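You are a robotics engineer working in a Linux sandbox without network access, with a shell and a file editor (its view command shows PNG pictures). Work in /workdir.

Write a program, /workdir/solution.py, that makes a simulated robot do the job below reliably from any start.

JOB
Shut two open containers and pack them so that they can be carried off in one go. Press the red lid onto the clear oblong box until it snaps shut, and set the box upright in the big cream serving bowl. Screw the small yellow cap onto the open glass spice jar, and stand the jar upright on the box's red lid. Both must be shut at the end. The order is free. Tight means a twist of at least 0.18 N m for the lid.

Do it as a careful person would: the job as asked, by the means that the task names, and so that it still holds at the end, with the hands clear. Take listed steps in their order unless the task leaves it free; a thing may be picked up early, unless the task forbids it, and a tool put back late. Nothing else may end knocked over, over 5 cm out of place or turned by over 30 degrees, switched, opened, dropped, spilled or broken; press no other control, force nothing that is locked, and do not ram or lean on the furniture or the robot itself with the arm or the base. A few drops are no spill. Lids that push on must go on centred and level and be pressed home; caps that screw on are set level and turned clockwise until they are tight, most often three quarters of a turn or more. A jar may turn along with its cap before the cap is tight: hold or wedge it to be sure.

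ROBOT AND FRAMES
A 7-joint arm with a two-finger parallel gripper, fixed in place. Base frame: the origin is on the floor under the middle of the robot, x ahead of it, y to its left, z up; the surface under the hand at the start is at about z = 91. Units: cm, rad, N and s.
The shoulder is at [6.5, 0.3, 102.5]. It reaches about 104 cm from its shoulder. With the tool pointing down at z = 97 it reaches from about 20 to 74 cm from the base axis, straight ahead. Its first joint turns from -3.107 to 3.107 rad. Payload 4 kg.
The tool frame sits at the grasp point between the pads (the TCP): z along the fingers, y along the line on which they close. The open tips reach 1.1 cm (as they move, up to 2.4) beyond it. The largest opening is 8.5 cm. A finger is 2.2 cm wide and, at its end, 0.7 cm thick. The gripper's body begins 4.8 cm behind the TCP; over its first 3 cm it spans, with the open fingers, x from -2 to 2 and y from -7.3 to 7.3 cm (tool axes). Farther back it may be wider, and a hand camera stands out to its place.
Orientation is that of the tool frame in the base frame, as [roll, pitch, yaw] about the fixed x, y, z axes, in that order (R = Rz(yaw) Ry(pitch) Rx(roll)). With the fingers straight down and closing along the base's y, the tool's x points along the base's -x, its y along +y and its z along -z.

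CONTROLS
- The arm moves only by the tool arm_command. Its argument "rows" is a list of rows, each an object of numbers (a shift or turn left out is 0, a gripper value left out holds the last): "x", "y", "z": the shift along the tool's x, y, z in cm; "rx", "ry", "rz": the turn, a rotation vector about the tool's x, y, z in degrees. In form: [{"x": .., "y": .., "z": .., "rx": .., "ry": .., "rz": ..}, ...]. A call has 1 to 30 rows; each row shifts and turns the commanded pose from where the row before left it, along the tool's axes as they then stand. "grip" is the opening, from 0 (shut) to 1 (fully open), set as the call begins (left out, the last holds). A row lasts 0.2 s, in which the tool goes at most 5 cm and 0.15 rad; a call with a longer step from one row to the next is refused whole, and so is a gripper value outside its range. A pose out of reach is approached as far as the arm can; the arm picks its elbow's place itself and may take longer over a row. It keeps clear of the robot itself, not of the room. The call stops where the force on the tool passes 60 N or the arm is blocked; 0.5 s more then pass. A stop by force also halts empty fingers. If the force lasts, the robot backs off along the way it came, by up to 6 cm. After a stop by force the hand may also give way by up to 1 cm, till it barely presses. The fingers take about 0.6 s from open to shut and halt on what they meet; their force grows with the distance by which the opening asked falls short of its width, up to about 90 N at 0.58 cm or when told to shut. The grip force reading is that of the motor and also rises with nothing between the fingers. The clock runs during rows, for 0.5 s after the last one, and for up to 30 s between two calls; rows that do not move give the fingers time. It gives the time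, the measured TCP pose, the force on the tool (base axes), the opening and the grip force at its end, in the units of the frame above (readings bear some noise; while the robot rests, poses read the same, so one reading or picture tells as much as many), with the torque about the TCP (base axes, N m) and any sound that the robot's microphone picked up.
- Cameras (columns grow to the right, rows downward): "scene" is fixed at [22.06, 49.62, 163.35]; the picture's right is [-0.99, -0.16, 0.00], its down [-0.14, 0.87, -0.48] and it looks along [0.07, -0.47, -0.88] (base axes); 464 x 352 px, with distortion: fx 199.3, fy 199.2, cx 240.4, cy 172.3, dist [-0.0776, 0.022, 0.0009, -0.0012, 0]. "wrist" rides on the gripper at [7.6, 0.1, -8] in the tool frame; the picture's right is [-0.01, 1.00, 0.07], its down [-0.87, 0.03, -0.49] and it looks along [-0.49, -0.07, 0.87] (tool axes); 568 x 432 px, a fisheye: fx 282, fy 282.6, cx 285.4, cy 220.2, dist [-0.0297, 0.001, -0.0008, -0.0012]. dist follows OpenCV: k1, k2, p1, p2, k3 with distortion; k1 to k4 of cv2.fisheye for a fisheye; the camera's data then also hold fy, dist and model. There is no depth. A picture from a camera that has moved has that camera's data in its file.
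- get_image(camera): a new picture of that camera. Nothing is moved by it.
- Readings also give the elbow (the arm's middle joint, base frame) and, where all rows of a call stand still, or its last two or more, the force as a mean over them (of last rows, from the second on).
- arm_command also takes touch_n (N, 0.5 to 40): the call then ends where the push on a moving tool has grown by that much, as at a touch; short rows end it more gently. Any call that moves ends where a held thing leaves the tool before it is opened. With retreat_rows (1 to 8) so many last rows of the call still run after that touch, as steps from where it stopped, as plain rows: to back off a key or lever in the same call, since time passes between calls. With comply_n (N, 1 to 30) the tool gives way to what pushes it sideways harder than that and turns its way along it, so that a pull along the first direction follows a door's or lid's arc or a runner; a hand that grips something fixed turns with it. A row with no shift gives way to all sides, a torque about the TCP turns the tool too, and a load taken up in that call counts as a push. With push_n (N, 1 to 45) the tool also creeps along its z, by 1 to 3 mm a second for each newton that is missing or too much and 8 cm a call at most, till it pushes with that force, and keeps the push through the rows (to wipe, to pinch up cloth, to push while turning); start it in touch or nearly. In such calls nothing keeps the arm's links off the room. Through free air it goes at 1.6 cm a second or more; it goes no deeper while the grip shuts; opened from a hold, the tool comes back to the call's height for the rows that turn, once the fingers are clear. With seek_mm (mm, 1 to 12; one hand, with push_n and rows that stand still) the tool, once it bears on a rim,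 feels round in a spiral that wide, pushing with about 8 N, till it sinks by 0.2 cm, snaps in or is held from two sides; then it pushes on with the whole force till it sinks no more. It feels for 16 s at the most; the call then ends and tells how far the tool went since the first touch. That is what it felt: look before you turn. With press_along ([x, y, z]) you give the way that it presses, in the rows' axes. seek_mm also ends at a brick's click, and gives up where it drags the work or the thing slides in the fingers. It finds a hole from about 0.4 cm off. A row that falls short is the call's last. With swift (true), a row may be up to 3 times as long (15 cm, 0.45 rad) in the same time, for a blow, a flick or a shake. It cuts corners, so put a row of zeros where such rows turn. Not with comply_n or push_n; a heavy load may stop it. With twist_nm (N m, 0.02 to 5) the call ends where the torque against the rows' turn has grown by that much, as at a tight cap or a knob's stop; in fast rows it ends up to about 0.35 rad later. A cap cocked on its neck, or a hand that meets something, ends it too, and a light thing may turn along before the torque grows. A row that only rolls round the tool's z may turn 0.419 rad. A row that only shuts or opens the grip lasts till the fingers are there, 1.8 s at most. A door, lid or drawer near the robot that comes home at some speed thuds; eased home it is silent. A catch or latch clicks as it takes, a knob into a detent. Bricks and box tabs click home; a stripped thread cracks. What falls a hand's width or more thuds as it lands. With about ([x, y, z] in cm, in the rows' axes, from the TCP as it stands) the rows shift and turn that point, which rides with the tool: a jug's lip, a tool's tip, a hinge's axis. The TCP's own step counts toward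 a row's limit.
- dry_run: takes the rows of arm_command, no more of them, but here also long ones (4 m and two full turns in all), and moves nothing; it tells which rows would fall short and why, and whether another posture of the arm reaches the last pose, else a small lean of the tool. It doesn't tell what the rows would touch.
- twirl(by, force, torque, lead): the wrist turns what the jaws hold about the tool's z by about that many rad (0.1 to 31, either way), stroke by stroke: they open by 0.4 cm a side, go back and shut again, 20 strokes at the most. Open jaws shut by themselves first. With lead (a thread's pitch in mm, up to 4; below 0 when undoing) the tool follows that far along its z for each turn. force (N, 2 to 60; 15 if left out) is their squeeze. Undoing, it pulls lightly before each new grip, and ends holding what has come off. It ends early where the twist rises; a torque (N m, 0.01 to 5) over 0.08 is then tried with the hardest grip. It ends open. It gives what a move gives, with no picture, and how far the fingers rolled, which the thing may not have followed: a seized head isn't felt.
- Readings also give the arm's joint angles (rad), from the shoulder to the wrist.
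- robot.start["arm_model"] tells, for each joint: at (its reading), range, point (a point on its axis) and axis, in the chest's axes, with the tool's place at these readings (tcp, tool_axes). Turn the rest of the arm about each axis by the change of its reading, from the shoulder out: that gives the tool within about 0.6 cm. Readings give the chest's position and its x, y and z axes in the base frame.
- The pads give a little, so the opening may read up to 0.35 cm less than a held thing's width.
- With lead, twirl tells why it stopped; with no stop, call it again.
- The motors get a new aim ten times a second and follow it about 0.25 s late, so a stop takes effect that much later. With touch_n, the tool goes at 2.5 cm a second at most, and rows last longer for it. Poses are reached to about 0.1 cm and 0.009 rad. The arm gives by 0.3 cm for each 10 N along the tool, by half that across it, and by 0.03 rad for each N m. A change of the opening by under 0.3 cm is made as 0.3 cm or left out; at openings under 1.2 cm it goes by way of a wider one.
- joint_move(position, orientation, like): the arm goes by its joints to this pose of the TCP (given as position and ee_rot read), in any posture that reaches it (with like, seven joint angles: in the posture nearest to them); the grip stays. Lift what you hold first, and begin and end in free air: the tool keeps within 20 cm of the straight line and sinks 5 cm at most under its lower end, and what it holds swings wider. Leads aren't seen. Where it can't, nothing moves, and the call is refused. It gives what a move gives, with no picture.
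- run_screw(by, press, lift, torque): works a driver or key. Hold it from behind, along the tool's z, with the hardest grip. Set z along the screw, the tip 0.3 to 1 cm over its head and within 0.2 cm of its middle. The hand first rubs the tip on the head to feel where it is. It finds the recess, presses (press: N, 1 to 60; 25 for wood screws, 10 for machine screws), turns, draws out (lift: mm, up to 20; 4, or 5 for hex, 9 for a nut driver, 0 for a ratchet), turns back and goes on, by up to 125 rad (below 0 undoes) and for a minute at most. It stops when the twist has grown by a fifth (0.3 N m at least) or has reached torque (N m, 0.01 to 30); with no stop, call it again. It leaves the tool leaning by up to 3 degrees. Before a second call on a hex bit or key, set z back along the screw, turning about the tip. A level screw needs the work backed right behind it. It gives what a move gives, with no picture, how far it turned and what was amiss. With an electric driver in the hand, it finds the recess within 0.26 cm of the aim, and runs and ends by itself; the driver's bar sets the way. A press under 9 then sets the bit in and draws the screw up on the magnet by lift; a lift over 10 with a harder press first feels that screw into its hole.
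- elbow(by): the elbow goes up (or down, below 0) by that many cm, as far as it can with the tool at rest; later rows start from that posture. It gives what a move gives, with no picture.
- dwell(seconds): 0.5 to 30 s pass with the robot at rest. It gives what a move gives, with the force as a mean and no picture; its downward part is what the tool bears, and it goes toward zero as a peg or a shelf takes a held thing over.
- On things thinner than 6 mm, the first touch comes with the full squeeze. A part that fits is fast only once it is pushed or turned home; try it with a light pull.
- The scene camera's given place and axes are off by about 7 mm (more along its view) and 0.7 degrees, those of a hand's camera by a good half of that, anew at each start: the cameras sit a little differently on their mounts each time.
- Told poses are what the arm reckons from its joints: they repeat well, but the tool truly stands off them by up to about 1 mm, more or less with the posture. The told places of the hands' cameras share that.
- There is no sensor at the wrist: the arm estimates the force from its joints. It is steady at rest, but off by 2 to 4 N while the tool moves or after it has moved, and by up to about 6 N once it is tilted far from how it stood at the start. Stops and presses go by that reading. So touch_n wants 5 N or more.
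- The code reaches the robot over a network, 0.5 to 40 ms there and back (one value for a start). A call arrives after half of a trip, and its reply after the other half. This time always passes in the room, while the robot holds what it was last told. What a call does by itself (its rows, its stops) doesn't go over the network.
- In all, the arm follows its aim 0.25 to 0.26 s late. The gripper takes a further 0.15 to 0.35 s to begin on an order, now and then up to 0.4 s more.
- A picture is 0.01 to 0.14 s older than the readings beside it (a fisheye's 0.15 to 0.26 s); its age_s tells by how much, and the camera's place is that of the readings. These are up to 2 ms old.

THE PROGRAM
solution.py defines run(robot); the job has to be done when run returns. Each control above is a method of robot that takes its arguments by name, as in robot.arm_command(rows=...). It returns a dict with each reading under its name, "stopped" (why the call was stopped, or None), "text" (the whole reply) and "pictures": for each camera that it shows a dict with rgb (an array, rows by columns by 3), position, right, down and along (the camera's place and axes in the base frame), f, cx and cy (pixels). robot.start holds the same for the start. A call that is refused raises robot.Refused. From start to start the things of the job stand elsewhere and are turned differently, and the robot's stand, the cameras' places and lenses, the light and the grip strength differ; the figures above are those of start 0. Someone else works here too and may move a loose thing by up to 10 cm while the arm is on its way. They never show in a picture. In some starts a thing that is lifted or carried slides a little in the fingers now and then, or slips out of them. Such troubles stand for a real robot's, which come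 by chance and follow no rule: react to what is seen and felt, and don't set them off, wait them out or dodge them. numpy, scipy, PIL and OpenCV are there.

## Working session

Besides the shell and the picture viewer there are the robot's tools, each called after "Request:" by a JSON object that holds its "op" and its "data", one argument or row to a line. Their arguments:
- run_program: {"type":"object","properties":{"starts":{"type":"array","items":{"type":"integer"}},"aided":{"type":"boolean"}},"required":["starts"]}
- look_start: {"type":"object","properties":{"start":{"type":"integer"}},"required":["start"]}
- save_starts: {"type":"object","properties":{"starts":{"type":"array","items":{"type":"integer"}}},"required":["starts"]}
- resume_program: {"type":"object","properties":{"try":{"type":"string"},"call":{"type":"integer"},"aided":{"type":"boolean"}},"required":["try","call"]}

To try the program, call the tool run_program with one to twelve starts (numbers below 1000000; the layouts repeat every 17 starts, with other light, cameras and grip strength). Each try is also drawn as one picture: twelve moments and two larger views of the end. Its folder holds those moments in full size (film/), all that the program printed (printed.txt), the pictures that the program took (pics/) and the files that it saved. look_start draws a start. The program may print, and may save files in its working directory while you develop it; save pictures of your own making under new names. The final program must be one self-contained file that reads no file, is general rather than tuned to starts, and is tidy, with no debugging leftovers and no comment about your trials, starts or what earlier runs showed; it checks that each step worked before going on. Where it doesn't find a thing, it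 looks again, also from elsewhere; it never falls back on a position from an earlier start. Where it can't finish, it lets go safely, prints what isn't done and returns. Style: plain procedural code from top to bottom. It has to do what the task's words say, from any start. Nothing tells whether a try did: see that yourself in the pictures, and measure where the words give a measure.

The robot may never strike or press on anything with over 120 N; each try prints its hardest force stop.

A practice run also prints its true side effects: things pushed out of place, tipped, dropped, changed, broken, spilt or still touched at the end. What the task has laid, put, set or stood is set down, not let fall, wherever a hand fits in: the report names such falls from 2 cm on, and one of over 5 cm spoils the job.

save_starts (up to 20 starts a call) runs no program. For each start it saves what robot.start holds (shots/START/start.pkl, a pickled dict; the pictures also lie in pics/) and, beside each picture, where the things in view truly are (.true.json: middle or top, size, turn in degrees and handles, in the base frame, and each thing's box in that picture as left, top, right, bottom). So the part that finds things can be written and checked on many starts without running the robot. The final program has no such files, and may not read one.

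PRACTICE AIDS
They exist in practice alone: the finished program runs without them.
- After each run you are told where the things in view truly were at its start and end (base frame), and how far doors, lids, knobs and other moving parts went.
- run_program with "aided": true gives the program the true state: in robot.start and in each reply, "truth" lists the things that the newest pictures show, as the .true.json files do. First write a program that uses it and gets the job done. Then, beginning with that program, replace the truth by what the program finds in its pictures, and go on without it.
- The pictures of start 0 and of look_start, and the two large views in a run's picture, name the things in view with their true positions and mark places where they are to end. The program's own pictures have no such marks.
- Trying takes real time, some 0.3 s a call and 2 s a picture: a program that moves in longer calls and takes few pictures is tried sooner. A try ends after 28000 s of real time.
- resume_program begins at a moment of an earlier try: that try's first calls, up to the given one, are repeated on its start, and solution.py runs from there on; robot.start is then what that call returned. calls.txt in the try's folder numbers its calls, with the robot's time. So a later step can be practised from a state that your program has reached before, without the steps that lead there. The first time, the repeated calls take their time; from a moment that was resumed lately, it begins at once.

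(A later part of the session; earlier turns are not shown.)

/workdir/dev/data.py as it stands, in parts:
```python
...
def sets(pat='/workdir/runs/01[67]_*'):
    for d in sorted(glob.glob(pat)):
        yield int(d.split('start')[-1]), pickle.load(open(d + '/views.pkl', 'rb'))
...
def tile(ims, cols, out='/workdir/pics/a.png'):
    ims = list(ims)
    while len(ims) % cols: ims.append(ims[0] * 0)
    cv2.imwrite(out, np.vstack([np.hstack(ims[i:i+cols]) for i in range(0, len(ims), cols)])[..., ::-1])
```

```bash
cd /workdir && ls -la . src dev && cat src/1_head.py
```

```text
.:
total 44
drwxr-xr-x  8 agent agent 4096 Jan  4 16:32 .
drwxr-xr-x 22 root  root  4096 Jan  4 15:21 ..
drwxr-xr-x  2 agent agent 4096 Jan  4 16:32 dev
drwxr-xr-x  2 agent agent 4096 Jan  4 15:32 pics
drwxr-xr-x 36 agent agent 4096 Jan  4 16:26 runs
drwxr-xr-x 22 agent agent 4096 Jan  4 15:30 shots
-rw-r--r--  1 agent agent 5792 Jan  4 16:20 solution.py
drwxr-xr-x  2 agent agent 4096 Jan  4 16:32 src
drwxr-xr-x  3 agent agent 4096 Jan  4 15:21 start0

dev:
total 36
drwxr-xr-x 2 agent agent 4096 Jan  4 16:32 .
drwxr-xr-x 8 agent agent 4096 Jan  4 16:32 ..
-rw-r--r-- 1 agent agent 3655 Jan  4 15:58 base.py
-rw-r--r-- 1 agent agent 2137 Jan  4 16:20 collect.py
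-rw-r--r-- 1 agent agent  879 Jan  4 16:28 data.py
-rw-r--r-- 1 agent agent 2137 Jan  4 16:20 e1.py
-rw-r--r-- 1 agent agent  593 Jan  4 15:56 kin.py
-rw-r--r-- 1 agent agent  577 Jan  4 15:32 mont.py
-rw-r--r-- 1 agent agent 2488 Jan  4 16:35 t1.py

src:
total 24
drwxr-xr-x 2 agent agent  4096 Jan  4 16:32 .
drwxr-xr-x 8 agent agent  4096 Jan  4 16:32 ..
-rw-r--r-- 1 agent agent  2364 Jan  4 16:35 1_head.py
-rw-r--r-- 1 agent agent 12278 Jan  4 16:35 2_vision.py
"""Shut the food box and the spice jar, then stack bowl, box and jar.

Lengths are in cm, angles in degrees unless a name says otherwise.
A thing's pose is [x, y, z of its top, yaw, roll, pitch, extra half length, extra half width].
"""
import cv2
import numpy as np
from scipy.optimize import least_squares
from scipy.spatial.transform import Rotation

UP = np.array([0.0, 0.0, 1.0])

# Outlines as half length, half width and corner radius; heights of the tops over the counter.
SHAPE = {"lid": (8.5, 4.9, 2.6), "box": (7.9, 4.3, 2.2), "cap": (1.95, 1.95, 1.95),
         "jar": (1.6, 1.6, 1.6), "bowl": (12.4, 12.4, 12.4)}
HEIGHT = {"lid": 2.68, "box": 6.05, "cap": 1.8, "jar": 10.0, "bowl": 9.9}
SKIRT, TAB = 1.68, 1.0      # depth of the lid's skirt, and of its two end tabs below that
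FLANGE = 0.45               # how far the box's bright flange lies under its top
SPICE_LEVEL = 6.5           # where the spice shows above the jar's label

arm = {}      # the newest readings
world = {}    # the counter's height, the camera's mount, the things' poses and the clutter


class Trouble(Exception):
    """A step did not work."""


# ---------------------------------------------------------------- geometry

def turned(axis, angle):
    return Rotation.from_rotvec(np.asarray(axis, float) * np.radians(angle)).as_matrix()


def heading(angle):
    return np.array([np.cos(np.radians(angle)), np.sin(np.radians(angle)), 0.0])


def wrap(angle, period=360.0):
    return (angle + period / 2) % period - period / 2


def axes_of(pose):
    return Rotation.from_euler("xyz", [pose[4], pose[5], pose[3]], degrees=True).as_matrix()


def tip_reach(width):
    """How far the finger tips stand beyond the TCP at this opening."""
    return np.sqrt(5.75 ** 2 - (width / 2 - 0.55) ** 2) - 3.36


def ring(kind, count=72):
    """Evenly spaced points and outward normals of a thing's outline, in its own axes."""
    a, b, r = SHAPE[kind]
    angle = np.radians(np.arange(0.25, 361, 0.5))
    normal = np.c_[np.cos(angle), np.sin(angle)]
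    dense = np.sign(normal) * [a - r, b - r] + r * normal
    run = np.r_[0, np.cumsum(np.linalg.norm(np.diff(dense, axis=0), axis=1))]
    at = np.linspace(0, run[720], count, endpoint=False)
    x, y, nx, ny = (np.interp(at, run, column) for column in np.c_[dense, normal].T)
    return np.c_[x, y, 0 * x], np.c_[nx, ny, 0 * x]
```

```bash
cd /workdir && cat src/2_vision.py && cat dev/t1.py && cat dev/data.py
```

```text
# ---------------------------------------------------------------- pictures

def camera_of(view, mount=None):
    """The hand camera's place and axes, corrected for how it truly sits on its bracket."""
    mount = world["mount"] if mount is None else mount
    eye = view["eye"] + view["tool"] @ mount[:3]
    return eye, turned(mount[3:], 1.0) @ view["axes"]


def project(view, points, mount=None):
    eye, axes = camera_of(view, mount)
    q = (points - eye) @ axes.T
    radius = np.hypot(q[..., 0], q[..., 1]) + 1e-9
    angle = np.arctan2(radius, q[..., 2])
    bent = angle * np.polyval(np.r_[view["dist"][3::-1], 1.0], np.minimum(angle, 1.4) ** 2)
    return view["middle"] + view["focal"] * q[..., :2] * (bent / radius)[..., None]


def sample(image, pixels):
    return cv2.remap(image, pixels.astype(np.float32), None, cv2.INTER_LINEAR)


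def grown(mask, radius):
    disc = cv2.getStructuringElement(cv2.MORPH_ELLIPSE, (2 * radius + 1, 2 * radius + 1))
    return cv2.dilate(mask.astype(np.uint8), disc) > 0


def open_sight(view, tcp, width):
    """1 where the picture shows the room; 0 on the hand and outside the lens circle."""
    rows, columns = view["grey"].shape
    hidden = np.ones((rows, columns), np.uint8)
    cv2.circle(hidden, tuple(int(c) for c in view["middle"]), int(0.49 * columns), 0, -1)
    hidden[[0, -1]] = hidden[:, [0, -1]] = 1
    half, tip = width / 2, tip_reach(width)
    finger = [(1.1, half, tip), (1.1, half + 0.8, tip), (1.1, half + 1.7, tip - 1.5),
              (1.1, half, tip - 4), (1.1, half + 1.9, tip - 4)]
    links = [(1.9, half + 0.2, tip - 3.8), (1.9, half + 3.4, tip - 3.8), (1.9, 0.9, -7), (1.9, 7.4, -7)]
    for part in (finger, links):
        for side in (1, -1):
            corners = np.array([(face * x, side * y, z) for x, y, z in part for face in (1, -1)])
            between = (corners[:, None] + corners[None]).reshape(-1, 3) / 2
            pixels = project(view, tcp + between @ view["tool"].T)
            cv2.fillConvexPoly(hidden, cv2.convexHull(pixels.astype(np.int32)), 1)
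    return (~grown(hidden, 7)).astype(np.float32)


def make_view(picture, tcp, tool, width):
    rgb = cv2.GaussianBlur(picture["rgb"].astype(np.float32), (0, 0), 0.8) + 8
    red, green, blue = cv2.split(np.log(rgb))
    view = {"eye": np.array(picture["position"], float), "tool": tool,
            "axes": np.array([picture["right"], picture["down"], picture["along"]], float),
            "focal": np.array([picture["f"], picture.get("fy", picture["f"])]),
            "middle": np.array([picture["cx"], picture["cy"]]), "dist": np.array(picture["dist"], float),
            "colour": np.log(rgb), "grey": (red + green + blue) / 3,
            "red": red - green - 0.5 * np.maximum(green - blue, 0)}
    view["open"] = open_sight(view, tcp, width)
    plain = (view["open"] > 0) & (view["red"] < 0.3)
    lit = plain & (view["grey"] >= np.percentile(view["grey"][plain], 55))
    view["counter"] = counter = np.median(view["colour"][lit], axis=0)
    view["warm"] = red - green - np.median((red - green)[lit])
    view["yellow"] = green - blue - np.median((green - blue)[lit])
    r, g, b = cv2.split(np.exp(view["colour"] - counter))
    view["lid"], view["cap"] = r - g, g - b
    return view


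# ---------------------------------------------------------------- finding things

def evidence(kind, view, pixels, cell):
    """What speaks for a thing on a level grid, and how much each cell of this view counts."""
    weight = sample(view["open"], pixels)
    if kind == "lid":
        return np.clip((sample(view["red"], pixels) - 0.25) / 0.2, 0, 1)[..., None], weight
    if kind in ("cap", "jar"):
        yellow, warm = sample(view["yellow"], pixels), sample(view["warm"], pixels)
        if kind == "cap":
            return np.clip((yellow - 0.45) / 0.25, 0, 1)[..., None], weight
        return (np.clip((yellow - 0.08) / 0.15, 0, 1) * (warm > 0) * (warm < yellow + 0.05))[..., None], weight
    weight *= sample((~grown(view["red"] > 0.4, 6)).astype(np.float32), pixels)
    grey = cv2.GaussianBlur(sample(view["grey"], pixels), (0, 0), 0.16 / cell if kind == "box" else 0.7)
    if kind == "box":
        lines = -np.dstack([cv2.Sobel(grey, -1, i, j) for i, j in ((2, 0), (1, 1), (0, 2))])
        return lines / (np.linalg.norm(lines, axis=2, keepdims=True) + 0.04), weight
    gx, gy = cv2.Sobel(grey, -1, 1, 0), cv2.Sobel(grey, -1, 0, 1)
    edges = np.dstack([gx * gx - gy * gy, 2 * gx * gy, gy * gy - gx * gx])
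    return edges / (gx * gx + gy * gy + 0.01)[..., None], weight


def stencil(kind, yaw, cell):
    """The pattern that a thing leaves in its evidence; a perfect match scores 1."""
    a, b, r = SHAPE["cap" if kind == "jar" else kind]
    reach = int((np.hypot(a - r, b - r) + r + 2.6) / cell)
    x, y = np.meshgrid(*[np.arange(-reach, reach + 1) * cell] * 2)
    c, s, _ = heading(yaw)
    u, v = np.abs(c * x + s * y) - (a - r), np.abs(c * y - s * x) - (b - r)
    outside = np.hypot(np.maximum(u, 0), np.maximum(v, 0)) + np.minimum(np.maximum(u, v), 0) - r
    if kind in ("box", "bowl"):
        ny, nx = np.gradient(outside, cell)
        band = np.exp(-0.5 * (outside / (0.6 * cell)) ** 2)
        return np.dstack([nx * nx, 2 * nx * ny, ny * ny]) * (band / band.sum())[..., None]
    inner, outer = outside < 0, (outside > 1.2) & (outside < 2.4)
    return (inner / inner.sum() - outer / outer.sum())[..., None]


def search(kind, views, low, high, top, skip=()):
    """The best match for a thing between two corners: its rough pose and its score."""
    cell = {"box": 0.2, "lid": 0.4, "bowl": 0.4}.get(kind, 0.25)
    level = top - {"box": FLANGE, "lid": 0.7, "cap": 0.6, "jar": HEIGHT["jar"] - SPICE_LEVEL}.get(kind, 0)
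    border = len(stencil(kind, 0, cell)) // 2
    xs, ys = (np.arange(low[i] - border * cell, high[i] + border * cell, cell) for i in (0, 1))
    grid = np.dstack(np.meshgrid(xs, ys, [level]))
    total, count = 0, 0
    for view in views:
        found, weight = evidence(kind, view, project(view, grid), cell)
        ray = view["eye"] - grid
        weight = weight * (ray[..., 2] / np.linalg.norm(ray, axis=2)) ** 2
        total, count = total + found * weight[..., None], count + weight[..., None]
    mean = (total / np.maximum(count, 0.3)).astype(np.float32)
    if kind == "box":
        mean /= np.sqrt(cv2.GaussianBlur((mean ** 2).sum(2), (0, 0), 1.5 / cell))[..., None] * 2 + 0.2
    middles = grid[border:-border, border:-border]
    allowed = np.ones(middles.shape[:2], bool)
    for place, radius in skip:
        allowed &= np.linalg.norm(middles[..., :2] - place[:2], axis=2) > radius
    best, pose = -np.inf, None
    for yaw in np.arange(0, 180, {"box": 3, "lid": 5}.get(kind, 180)):
        score = cv2.matchTemplate(mean, stencil(kind, yaw, cell).astype(np.float32), cv2.TM_CCORR)
        score[~allowed] = -1
        at = np.unravel_index(np.argmax(score), score.shape)
        if score[at] > best:
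            best, pose = float(score[at]), np.r_[middles[at][:2], top, yaw, 0, 0, 0, 0]
    return pose, best


def silhouette(kind, pose, eye):
    """The points of a thing that form its outline from this eye, in its own axes, and their normals."""
    points, normals = ring(kind, 32 if kind in ("cap", "jar") else 96)
    levels = {"lid": [(0.4, 0), (0.12, 0.12), (0, 0.4), (0, SKIRT)],
              "cap": [(0.1, 0), (0, 0.1), (0, HEIGHT["cap"])], "box": [(0, FLANGE)], "jar": [(0, 0.4)]}.get(kind, [(0, 0)])
    rings = [points - inset * normals - depth * UP for inset, depth in levels]
    if kind == "lid":
        tab = (np.abs(points[:, 1:2]) < 2.7)
        rings.append(np.where(tab, points + 0.05 * normals - (SKIRT + TAB) * UP, rings[-1]))
    rings = np.array(rings)
    ray = rings - (eye - pose[:3]) @ axes_of(pose)
    outermost = np.argmax((ray * normals).sum(2) / np.maximum(-ray[..., 2], 0.1), axis=0)
    return rings[outermost, np.arange(len(points))], normals


def placed(pose, points, normals):
    return pose[:3] + (points + normals * [pose[6], pose[7], 0]) @ axes_of(pose).T


def trace(kind, pose, view, span):
    """Look across the expected outline, up to span to each side, for the true one in a picture."""
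    points, normals = silhouette(kind, pose, camera_of(view)[0])
    expected = project(view, placed(pose, points, normals))
    outward = (project(view, placed(pose, points + 0.1 * normals, normals)) - expected) / 0.1
    along = project(view, placed(pose, points + 0.1 * np.cross(UP, normals), normals)) - expected
    across = along[:, ::-1] * [1, -1] / np.linalg.norm(along, axis=1, keepdims=True)
    offsets = np.arange(-span - 0.6, span + 0.61, 0.04)
    lines = expected[:, None] + offsets[None, :, None] * outward[:, None]
    image = view[{"lid": "lid", "cap": "cap", "bowl": "colour"}.get(kind, "grey")]
    spread = (-3, -2, -1, 0, 1, 2, 3) if kind in ("box", "bowl") else (-1, 0, 1)
    profile = np.mean([sample(image, lines + k * along[:, None]) for k in spread], axis=0)
    profile = cv2.GaussianBlur(profile, (21, 1), 2.2)
    slope = np.gradient(profile, 0.04, axis=1)
    if kind == "bowl":
        strength, least = np.linalg.norm(slope, axis=2), 0.2
    elif kind in ("box", "jar"):
        strength, least = np.gradient(slope, 0.04, axis=1) * (-1 if kind == "box" else 1), 0.4
    else:
        strength, least = -slope, 0.2
    near = np.exp(-0.5 * (offsets / span) ** 2) * (np.abs(offsets) <= span)
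    crest = (strength >= np.roll(strength, 1, axis=1)) & (strength >= np.roll(strength, -1, axis=1))
    peak = np.clip(np.argmax(strength * crest * near, axis=1), 1, len(offsets) - 2)
    before, at, after = (strength[np.arange(len(peak)), peak + k] for k in (-1, 0, 1))
    shift = offsets[peak] + 0.02 * (after - before) / np.maximum(2 * at - before - after, 1e-6)
    seen = expected + shift[:, None] * outward
    visible = sample(view["open"], expected[None])[0] > 0.99
    good = visible & (at > least) & (near[peak] > 0)
    good[good] &= sample(view["open"], np.clip(seen, -9, 9999)[None])[0][good] > 0.99
    return {"view": view, "points": points[good], "normals": normals[good], "seen": seen[good],
            "across": across[good], "visible": int(visible.sum())}


def misfit(traced, pose, mount=None):
    pixels = project(traced["view"], placed(pose, traced["points"], traced["normals"]), mount)
    return ((pixels - traced["seen"]) * traced["across"]).sum(1)


def facing(views, pose):
    """The views that look steeply enough on this place."""
    return [v for v in views if np.linalg.norm((v["eye"] - pose[:3])[:2]) < 0.85 * (v["eye"][2] - pose[2])]


def fit(poses, slack, views, spans=(0.9, 0.5, 0.3), mount_slack=(0,) * 6):
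    """Fit the things' outlines, and the camera's mount if it has slack, to the pictures.

    slack tells for each figure of each pose how far it may be off; 0 keeps it fixed.
    Returns the poses, the mount and for each thing the share of its outline that matches.
    """
    kinds = list(poses)
    first = np.concatenate([world["mount"]] + [poses[kind] for kind in kinds])
    scale = np.concatenate([mount_slack] + [slack[kind] for kind in kinds]).astype(float)
    free = scale > 0

    def unpack(steps):
        full = first.copy()
        full[free] += steps * scale[free]
        return dict(zip(kinds, full[6:].reshape(-1, 8))), full[:6]

    def residuals(steps):
        now, mount = unpack(steps)
        errors = np.concatenate([[]] + [misfit(t, now[kind], mount) for kind, t in traces])
        return np.r_[np.sign(errors) * np.sqrt(np.log1p((errors / soft) ** 2)), steps]

    steps = np.zeros(free.sum())
    for span in spans:
        now, mount = unpack(steps)
        kept, world["mount"], soft = world["mount"], mount, max(0.8, 3 * span)
        traces = [(kind, trace(kind, now[kind], view, span)) for kind in kinds
                  for view in (facing(views, now[kind]) or views)]
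        world["mount"] = kept
        steps = least_squares(residuals, steps, diff_step=None, max_nfev=15).x
    now, mount = unpack(steps)
    share = {}
    for kind in kinds:
        own = [t for k, t in traces if k == kind]
        matched = sum((np.abs(misfit(t, now[kind], mount)) < 1.6).sum() for t in own)
        share[kind] = matched / max(sum(t["visible"] for t in own), 12)
    return now, mount, share
import sys,time; sys.path.insert(0,'/workdir/dev')
from data import *
exec(open('/workdir/src/1_head.py').read()+open('/workdir/src/2_vision.py').read())
NM={'lid':'lid','cap':'cap','bowl':'serving bowl','box':'food box','jar':'cumin jar'}
out={};E={k:[] for k in NM};E2={k:[] for k in NM};RS={k:[] for k in NM}
for s,L in sets():
    T=L[-1]['truth']; tz=T['food box']['foot_top_z'][0]
    world['mount']=np.zeros(6)
    V=[make_view(l['pic'],l['p'],l['R'],l['w']) for l in L[:8]]
    P={};sc={}
    for k in ('lid','cap','bowl'): P[k],sc[k]=search(k,V,(35,-60),(85,55),91+HEIGHT[k])
    sl={'lid':[2,2,2,10,0,0,.2,.2],'cap':[2,2,2,0,0,0,.1,.1],'bowl':[2,2,2,0,0,0,.4,.4],'box':[1,1,.5,5,0,0,.2,.2],'jar':[1,1,.3,0,0,0,0,0]}
    P,world['mount'],sh=fit(P,sl,V,(1.5,0.9,0.5,0.3),[.4,.4,.4,.5,.5,.5])
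    z=P['lid'][2]-HEIGHT['lid']
    VV=[make_view(l['pic'],l['p'],l['R'],l['w']) for l in L]; V=VV[:8]
    skip=[(P['cap'],4),(P['bowl'],13),(P['lid'],5)]
    for k in ('box','jar'): P[k],sc[k]=search(k,V,(35,-60),(85,55),z+HEIGHT[k],skip)
    sec={k:search(k,V,(35,-60),(85,55),z+HEIGHT[k],(skip if k in('box','jar') else [])+[(P[k],8)])[1] for k in P}
    Q,_,sh2=fit({k:P[k] for k in ('box','jar')},sl,V,(.5,.3,.3)); P.update(Q); sh.update(sh2)
    er=lambda k,p: np.r_[p[:2]-T[NM[k]]['centre'][:2],p[2]-(tz if k=='lid' else z)-HEIGHT[k],wrap(p[3]-T[NM[k]]['yaw'],180)*(k in('lid','box')),p[6:]]
    for k in P:
        E[k].append(np.r_[er(k,P[k]),sc[k],sec[k],sh[k]])
        W=[v for v,l in zip(VV,L) if l['tag']==NM[k]]
        p,c=search(k,W,P[k][:2]-12,P[k][:2]+12,z+HEIGHT[k],skip if k in('box','jar') else [])
        s2=list(sl[k]); s2[2]=0
        Q,_,h=fit({k:p},{k:s2},W,(.5,.3,.3)); E2[k].append(np.r_[er(k,Q[k]),c,search(k,W,P[k][:2]-12,P[k][:2]+12,z+HEIGHT[k],(skip if k in('box','jar') else [])+[(P[k],8)])[1],h[k]])
        for v in W:
            t=trace(k,Q[k],v,.4); RS[k].append(np.c_[t['points'],t['normals'],misfit(t,Q[k])*np.sign((t['across']*(t['seen']-project(v,Q[k][:3]))).sum(1))])
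    out[s]=(P,world['mount'],z)
pickle.dump(out,open('/tmp/cal.pkl','wb'))
print('x y z yaw dl dw | score second share')
for k in E:
  for e in (np.array(E[k]),np.array(E2[k])): print(k,'mean',e.mean(0)[:6],'std',e.std(0)[:6],'max',np.abs(e).max(0)[:4],'|%.2f %.2f %.2f'%(e[:,6].min(),e[:,7].max(),e[:,8].min()))
for k in ('lid','box'):
    r=np.vstack(RS[k]); u=np.abs(r[:,0])-np.abs(r[:,1]); print(k,np.array([np.median(r[np.abs(u-c)<.5,6]) for c in np.arange(-4,8.1,1)]))
import numpy as np, cv2, glob, pickle
np.set_printoptions(precision=2, suppress=True, linewidth=200)
def sets(pat='/workdir/runs/01[67]_*'):
    for d in sorted(glob.glob(pat)):
        yield int(d.split('start')[-1]), pickle.load(open(d + '/views.pkl', 'rb'))
def proj(pic, P):
    q = (np.asarray(P, float) - pic['position']) @ np.array([pic['right'], pic['down'], pic['along']]).T
    r = np.hypot(q[..., 0], q[..., 1]) + 1e-9; t = np.arctan2(r, q[..., 2]); k = pic['dist']
    s = t * (1 + k[0] * t**2 + k[1] * t**4 + k[2] * t**6 + k[3] * t**8) / r
    return np.stack([pic['cx'] + pic['f'] * s * q[..., 0], pic['cy'] + pic['fy'] * s * q[..., 1]], -1)
def tile(ims, cols, out='/workdir/pics/a.png'):
    ims = list(ims)
    while len(ims) % cols: ims.append(ims[0] * 0)
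    cv2.imwrite(out, np.vstack([np.hstack(ims[i:i+cols]) for i in range(0, len(ims), cols)])[..., ::-1])
```

```bash
cd /workdir && cat dev/base.py && cat dev/collect.py && cat dev/kin.py && cat dev/mont.py
```

```text
import numpy as np, cv2, pickle
from scipy.spatial.transform import Rotation as Rot

S = {}

def note(r):
    S['r'] = r
    S['p'] = np.array(r['position'], float)
    S['R'] = Rot.from_euler('xyz', r['ee_rot']).as_matrix()
    return r

def down(yaw=0.0, pitch=0.0, roll=0.0):
    """tool orientation: fingers down; pitch>0 leans the fingers' direction toward heading"""
    return (Rot.from_euler('z', yaw, degrees=True) * Rot.from_euler('y', -pitch, degrees=True) * Rot.from_euler('x', roll, degrees=True)).as_matrix() @ np.diag([-1., 1, -1])

def rows_to(p0, R0, p1, R1, step=4.0, turn=0.13):
    rv = Rot.from_matrix(R0.T @ R1).as_rotvec()
    n = int(max(1, np.ceil(np.linalg.norm(p1 - p0) / step), np.ceil(np.linalg.norm(rv) / turn)))
    rows = []
    for i in range(n):
        Ri = R0 @ Rot.from_rotvec(rv * i / n).as_matrix()
        d = Ri.T @ (p1 - p0) / n
        a = np.degrees(rv / n)
        rows.append(dict(x=float(d[0]), y=float(d[1]), z=float(d[2]), rx=float(a[0]), ry=float(a[1]), rz=float(a[2])))
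    return rows

def move(robot, p, R=None, step=4.0, turn=0.13, **kw):
    R = S['R'] if R is None else R
    rows = rows_to(S['p'], S['R'], np.array(p, float), R, step, turn)
    for i in range(0, len(rows), 30):
        r = note(robot.arm_command(rows=rows[i:i+30], **kw))
        if r['stopped']: break
    return r

def show(tag=''):
    r = S['r']
    print(tag, 't', r['t'], 'p', r['position'], 'rot', r['ee_rot'], 'F', r['wrist_force'], 'M', r['moment'], 'w', r['width'], 'gf', r['grasp_force'], 'stop', r['stopped'], {k: v for k, v in r.items() if 'sound' in k or 'hear' in k})

def things(r):
    out = {}
    for t in r['truth']:
        if 'centre' not in t or 'size' not in t: continue
        n = t['name']
        if n == 'lid': n = 'lid' if max(t['size']) > 8 else 'cap'
        out[n] = t
    return out

def extra(r):
    return [l for l in r['text'].split('\n') if l.split(':')[0] not in ('t','position','ee_rot','wrist_force','moment','width','grasp_force','joint angles','elbow','chest position','chest axes',"joints allow a turn about the tool's z of")]

def show(tag=''):
    r = S['r']
    print(tag, 't', r['t'], 'p', r['position'], 'rot', r['ee_rot'], 'F', r['wrist_force'], 'M', r['moment'], 'w', r['width'], 'gf', r['grasp_force'], [e.split(';')[0][:150] for e in extra(r)])

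def grip(robot, w, n=1):
    return note(robot.arm_command(rows=[{}]*n, grip=min(1, max(0, w / 8.5))))

def look(robot, cam='wrist'):
    r = robot.get_image(camera=cam)
    return things(r)

def brief(T, *names):
    for n in names:
        if n in T: print('   ', n, T[n]['centre'], T[n]['yaw'], T[n]['tilt'], T[n].get('foot_top_z'))

def jm(robot, p, R, q7=0):
    return note(robot.joint_move(position=list(map(float,p)), orientation=list(Rot.from_matrix(R).as_euler('xyz')), like=[float(np.arctan2(p[1], p[0]-6)),0.3,0,1.3,0,1.5,q7]))

def fine(robot, p, R, tol=0.04, step=2.0, n=4):
    p = np.array(p, float)
    move(robot, p, R, step=step)
    for i in range(n):
        if np.abs(S['p'] - p).max() <= tol: break
        move(robot, S['p'] + 0.8 * (p - S['p']), R if i == 0 else None)

def st(tag='', names=('lid', 'food box')):
    r = S['r']; T = things(r)
    print(tag, r['position'], 'F', r['wrist_force'], 'Mz', r['moment'][2], 'w', r['width'], '|', *[(T[n]['centre'], T[n]['yaw'], T[n]['tilt'], T[n].get('foot_top_z')) for n in names if n in T], [e.split(';')[0][:110] for e in extra(r) if not e.startswith(('mean', 'stops so'))])

def unload(robot, lim=3):
    for i in range(8):
        f = S['r']['wrist_force'][2]
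        if f < lim: break
        note(robot.arm_command(rows=[dict(z=-float(f) * 0.035)] * 2))
SH = np.array([6.5, 0.3, 102.5])
def azim(p): return np.degrees(np.arctan2(p[1] - SH[1], p[0] - SH[0]))
def leaning(az, lean, yaw):
    a = np.radians(az)
    return Rot.from_rotvec(np.radians(lean) * np.array([np.sin(a), -np.cos(a), 0])).as_matrix() @ down(yaw)
def viewpose(T, z, turn, off):
    az = azim(T)
    for lean in range(0, 50, 3):
        R = leaning(az, lean, az + 180 + turn)
        d = R @ np.array([-np.sin(np.radians(off)), 0, np.cos(np.radians(off))])
        c = R @ np.array([8, 0, -8.])
        p = T - d * (T[2] - z - c[2]) / d[2] - c
        if np.linalg.norm(p - 31 * R[:, 2] - SH) < 70: return p, R
def go(robot, p, R):
    rows = rows_to(S['p'], S['R'], np.array(p, float), R, 4.5, 0.14) + [{}]
    for i in range(0, len(rows), 30):
        r = note(robot.arm_command(rows=rows[i:i+30]))
    if np.linalg.norm(S['p'] - p) > 1: print('short', p.round(), r['joint angles'])
def run(robot):
    note(robot.start)
    T = things(robot.start); L = []
    def shot(tag):
        r = robot.get_image(camera='wrist'); T.update(things(r))
        L.append(dict(tag=tag, pic=r['pictures']['wrist'], p=S['p'], R=S['R'], w=S['r']['width'], truth=dict(T), q=S['r']['joint angles']))
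    move(robot, [S['p'][0], S['p'][1], max(121, S['p'][2])])
    first = True
    for az, rad, lean, turn in ((36, 44, 15, 0), (12, 44, 15, 0), (-12, 44, 15, 0), (-36, 44, 15, 0), (-36, 58, 17, -65), (-8, 58, 17, -65), (-4, 58, 17, 65), (26, 58, 17, 65)):
        p = np.array([SH[0] + rad * np.cos(np.radians(az)), SH[1] + rad * np.sin(np.radians(az)), 119])
        R = leaning(az, lean, az + 180 + turn)
        if first: jm(robot, p, R); first = False
        go(robot, p, R); shot('survey')
    tz = T['food box']['foot_top_z'][0]
    for n, off in (('lid', 8), ('food box', 8), ('cumin jar', 24), ('cap', 14), ('serving bowl', 8)):
        for turn in ((70, -70) if n in ('lid', 'cumin jar', 'serving bowl') else (-70, 70)):
            go(robot, *viewpose(np.array(T[n]['centre']), tz + (27 if 'bowl' in n else 21), turn, off)); shot(n)
    pickle.dump(L, open('views.pkl', 'wb'))
    go(robot, np.array([25, -30, 118]), down(130))
import numpy as np, pickle
from scipy.spatial.transform import Rotation as Rot
AM = pickle.load(open('/workdir/shots/2/start.pkl','rb'))['arm_model']
def fk(q):
    R=np.eye(3); t=np.zeros(3); P=[];A=[]
    for i in range(7):
        a=np.array(AM['axis'][i]); p=np.array(AM['point'][i])
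        A.append(R@a); P.append(R@p+t)
        Ri=Rot.from_rotvec(a*(q[i]-AM['at'][i])).as_matrix()
        t=t+R@(p-Ri@p); R=R@Ri
    return R@np.array(AM['tcp'])+t, R@np.array(AM['tool_axes']).T, np.array(P), np.array(A)
def jac(q):
    p,R,P,A=fk(q)
    return np.vstack([np.cross(A,(p-P)/100).T,A.T])
import cv2,numpy as np,glob,sys
# usage: mont.py out cols scale files...
out,cols,sc=sys.argv[1],int(sys.argv[2]),float(sys.argv[3])
fs=sys.argv[4:]
ims=[cv2.imread(f) for f in fs]
h,w=ims[0].shape[:2]
ims=[cv2.resize(i,(int(w*sc),int(h*sc)),interpolation=cv2.INTER_CUBIC if sc>1 else cv2.INTER_AREA) for i in ims]
for i,f in zip(ims,fs): cv2.putText(i,'/'.join(f.split('/')[-3:]).replace('/pics','').replace('.png',''),(3,12),0,0.4,(255,0,255),1)
while len(ims)%cols: ims.append(ims[0]*0)
cv2.imwrite(out,np.vstack([np.hstack(ims[i:i+cols]) for i in range(0,len(ims),cols)]))
```

View /workdir/start0/pics/000_scene.png

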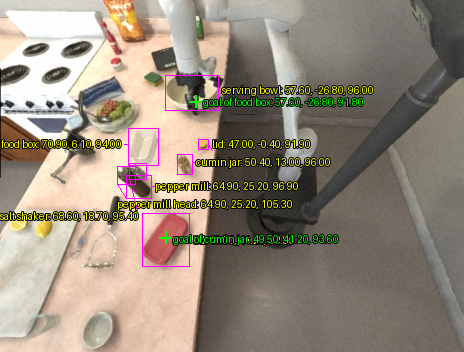

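```bash
cd /workdir && cat > dev/t2.py <<'EOF'
import sys,time; sys.path.insert(0,'/workdir/dev')
from data import *
for s,L in sets():
    if s==int(sys.argv[1]):
        tile([l['pic']['rgb'] for l in L[:9]],3)
        for k,v in L[-1]['truth'].items(): print(k,v)
EOF
python dev/t2.py 103; ls /tmp/cal.pkl
```

```text
food box {'name': 'food box', 'centre': [46.9, -0.8, 93.9], 'size': [16.2, 9.0, 6.1], 'yaw': -48.0, 'tilt': 0, 'foot_top_z': [90.8, 96.9]}
cumin jar {'name': 'cumin jar', 'centre': [72.9, -30.3, 95.8], 'size': [4.3, 4.3, 10.0], 'yaw': 149.0, 'tilt': 0, 'foot_top_z': [90.8, 100.8]}
lid {'name': 'lid', 'centre': [48.8, 18.6, 92.7], 'size': [17.0, 9.8, 1.7], 'yaw': -56.0, 'tilt': 0, 'foot_top_z': [91.8, 93.5]}
serving bowl {'name': 'serving bowl', 'centre': [48.8, -35.8, 95.8], 'size': [25.0, 24.6, 10.0], 'yaw': 86.0, 'tilt': 0, 'foot_top_z': [90.8, 100.8]}
cap {'name': 'lid', 'centre': [45.5, -17.3, 91.7], 'size': [3.9, 3.9, 1.8], 'yaw': -106.0, 'tilt': 0, 'foot_top_z': [90.8, 92.6]}
salt shaker {'name': 'salt shaker', 'centre': [64.8, 4.8, 95.2], 'size': [4.2, 4.2, 8.8], 'yaw': -116.0, 'tilt': 0, 'foot_top_z': [90.8, 99.6]}
pepper mill {'name': 'pepper mill', 'centre': [74.0, 10.7, 96.8], 'size': [5.6, 5.6, 11.9], 'yaw': -69.0, 'tilt': 0, 'foot_top_z': [90.8, 102.7]}
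potato masher {'name': 'potato masher', 'centre': [79.0, 31.4, 93.8], 'size': [25.7, 9.0, 6.0], 'yaw': 72.0, 'tilt': 0, 'foot_top_z': [90.8, 96.8], 'handles': [[76.8, 24.7, 92.4]]}
slotted strainer {'name': 'slotted strainer', 'centre': [98.5, -7.0, 96.1], 'size': [6.9, 8.9, 8.5], 'yaw': -120.0, 'tilt': 0, 'foot_top_z': [91.8, 100.4], 'handles': [[99.7, -4.4, 98.6]]}
citrus press {'name': 'citrus press', 'centre': [100.6, -2.9, 95.9], 'size': [19.8, 9.7, 10.0], 'yaw': -120.0, 'tilt': 0, 'foot_top_z': [90.8, 100.9], 'handles': [[102.3, 0.2, 93.6]]}
fork {'name': 'fork', 'centre': [83.7, 21.8, 91.9], 'size': [18.5, 2.4, 2.1], 'yaw': 66.0, 'tilt': 0, 'foot_top_z': [90.8, 93.0], 'handles': [[82.7, 19.5, 91.5]]}
shot glass {'name': 'shot glass', 'centre': [83.1, 49.2, 93.7], 'size': [4.8, 4.7, 5.8], 'yaw': -93.0, 'tilt': 0, 'foot_top_z': [90.8, 96.6]}
clear food tub {'name': 'clear food tub', 'centre': [89.3, -30.2, 94.4], 'size': [22.5, 22.5, 6.6], 'yaw': -93.0, 'tilt': 0, 'foot_top_z': [91.1, 97.8]}
/tmp/cal.pkl
```

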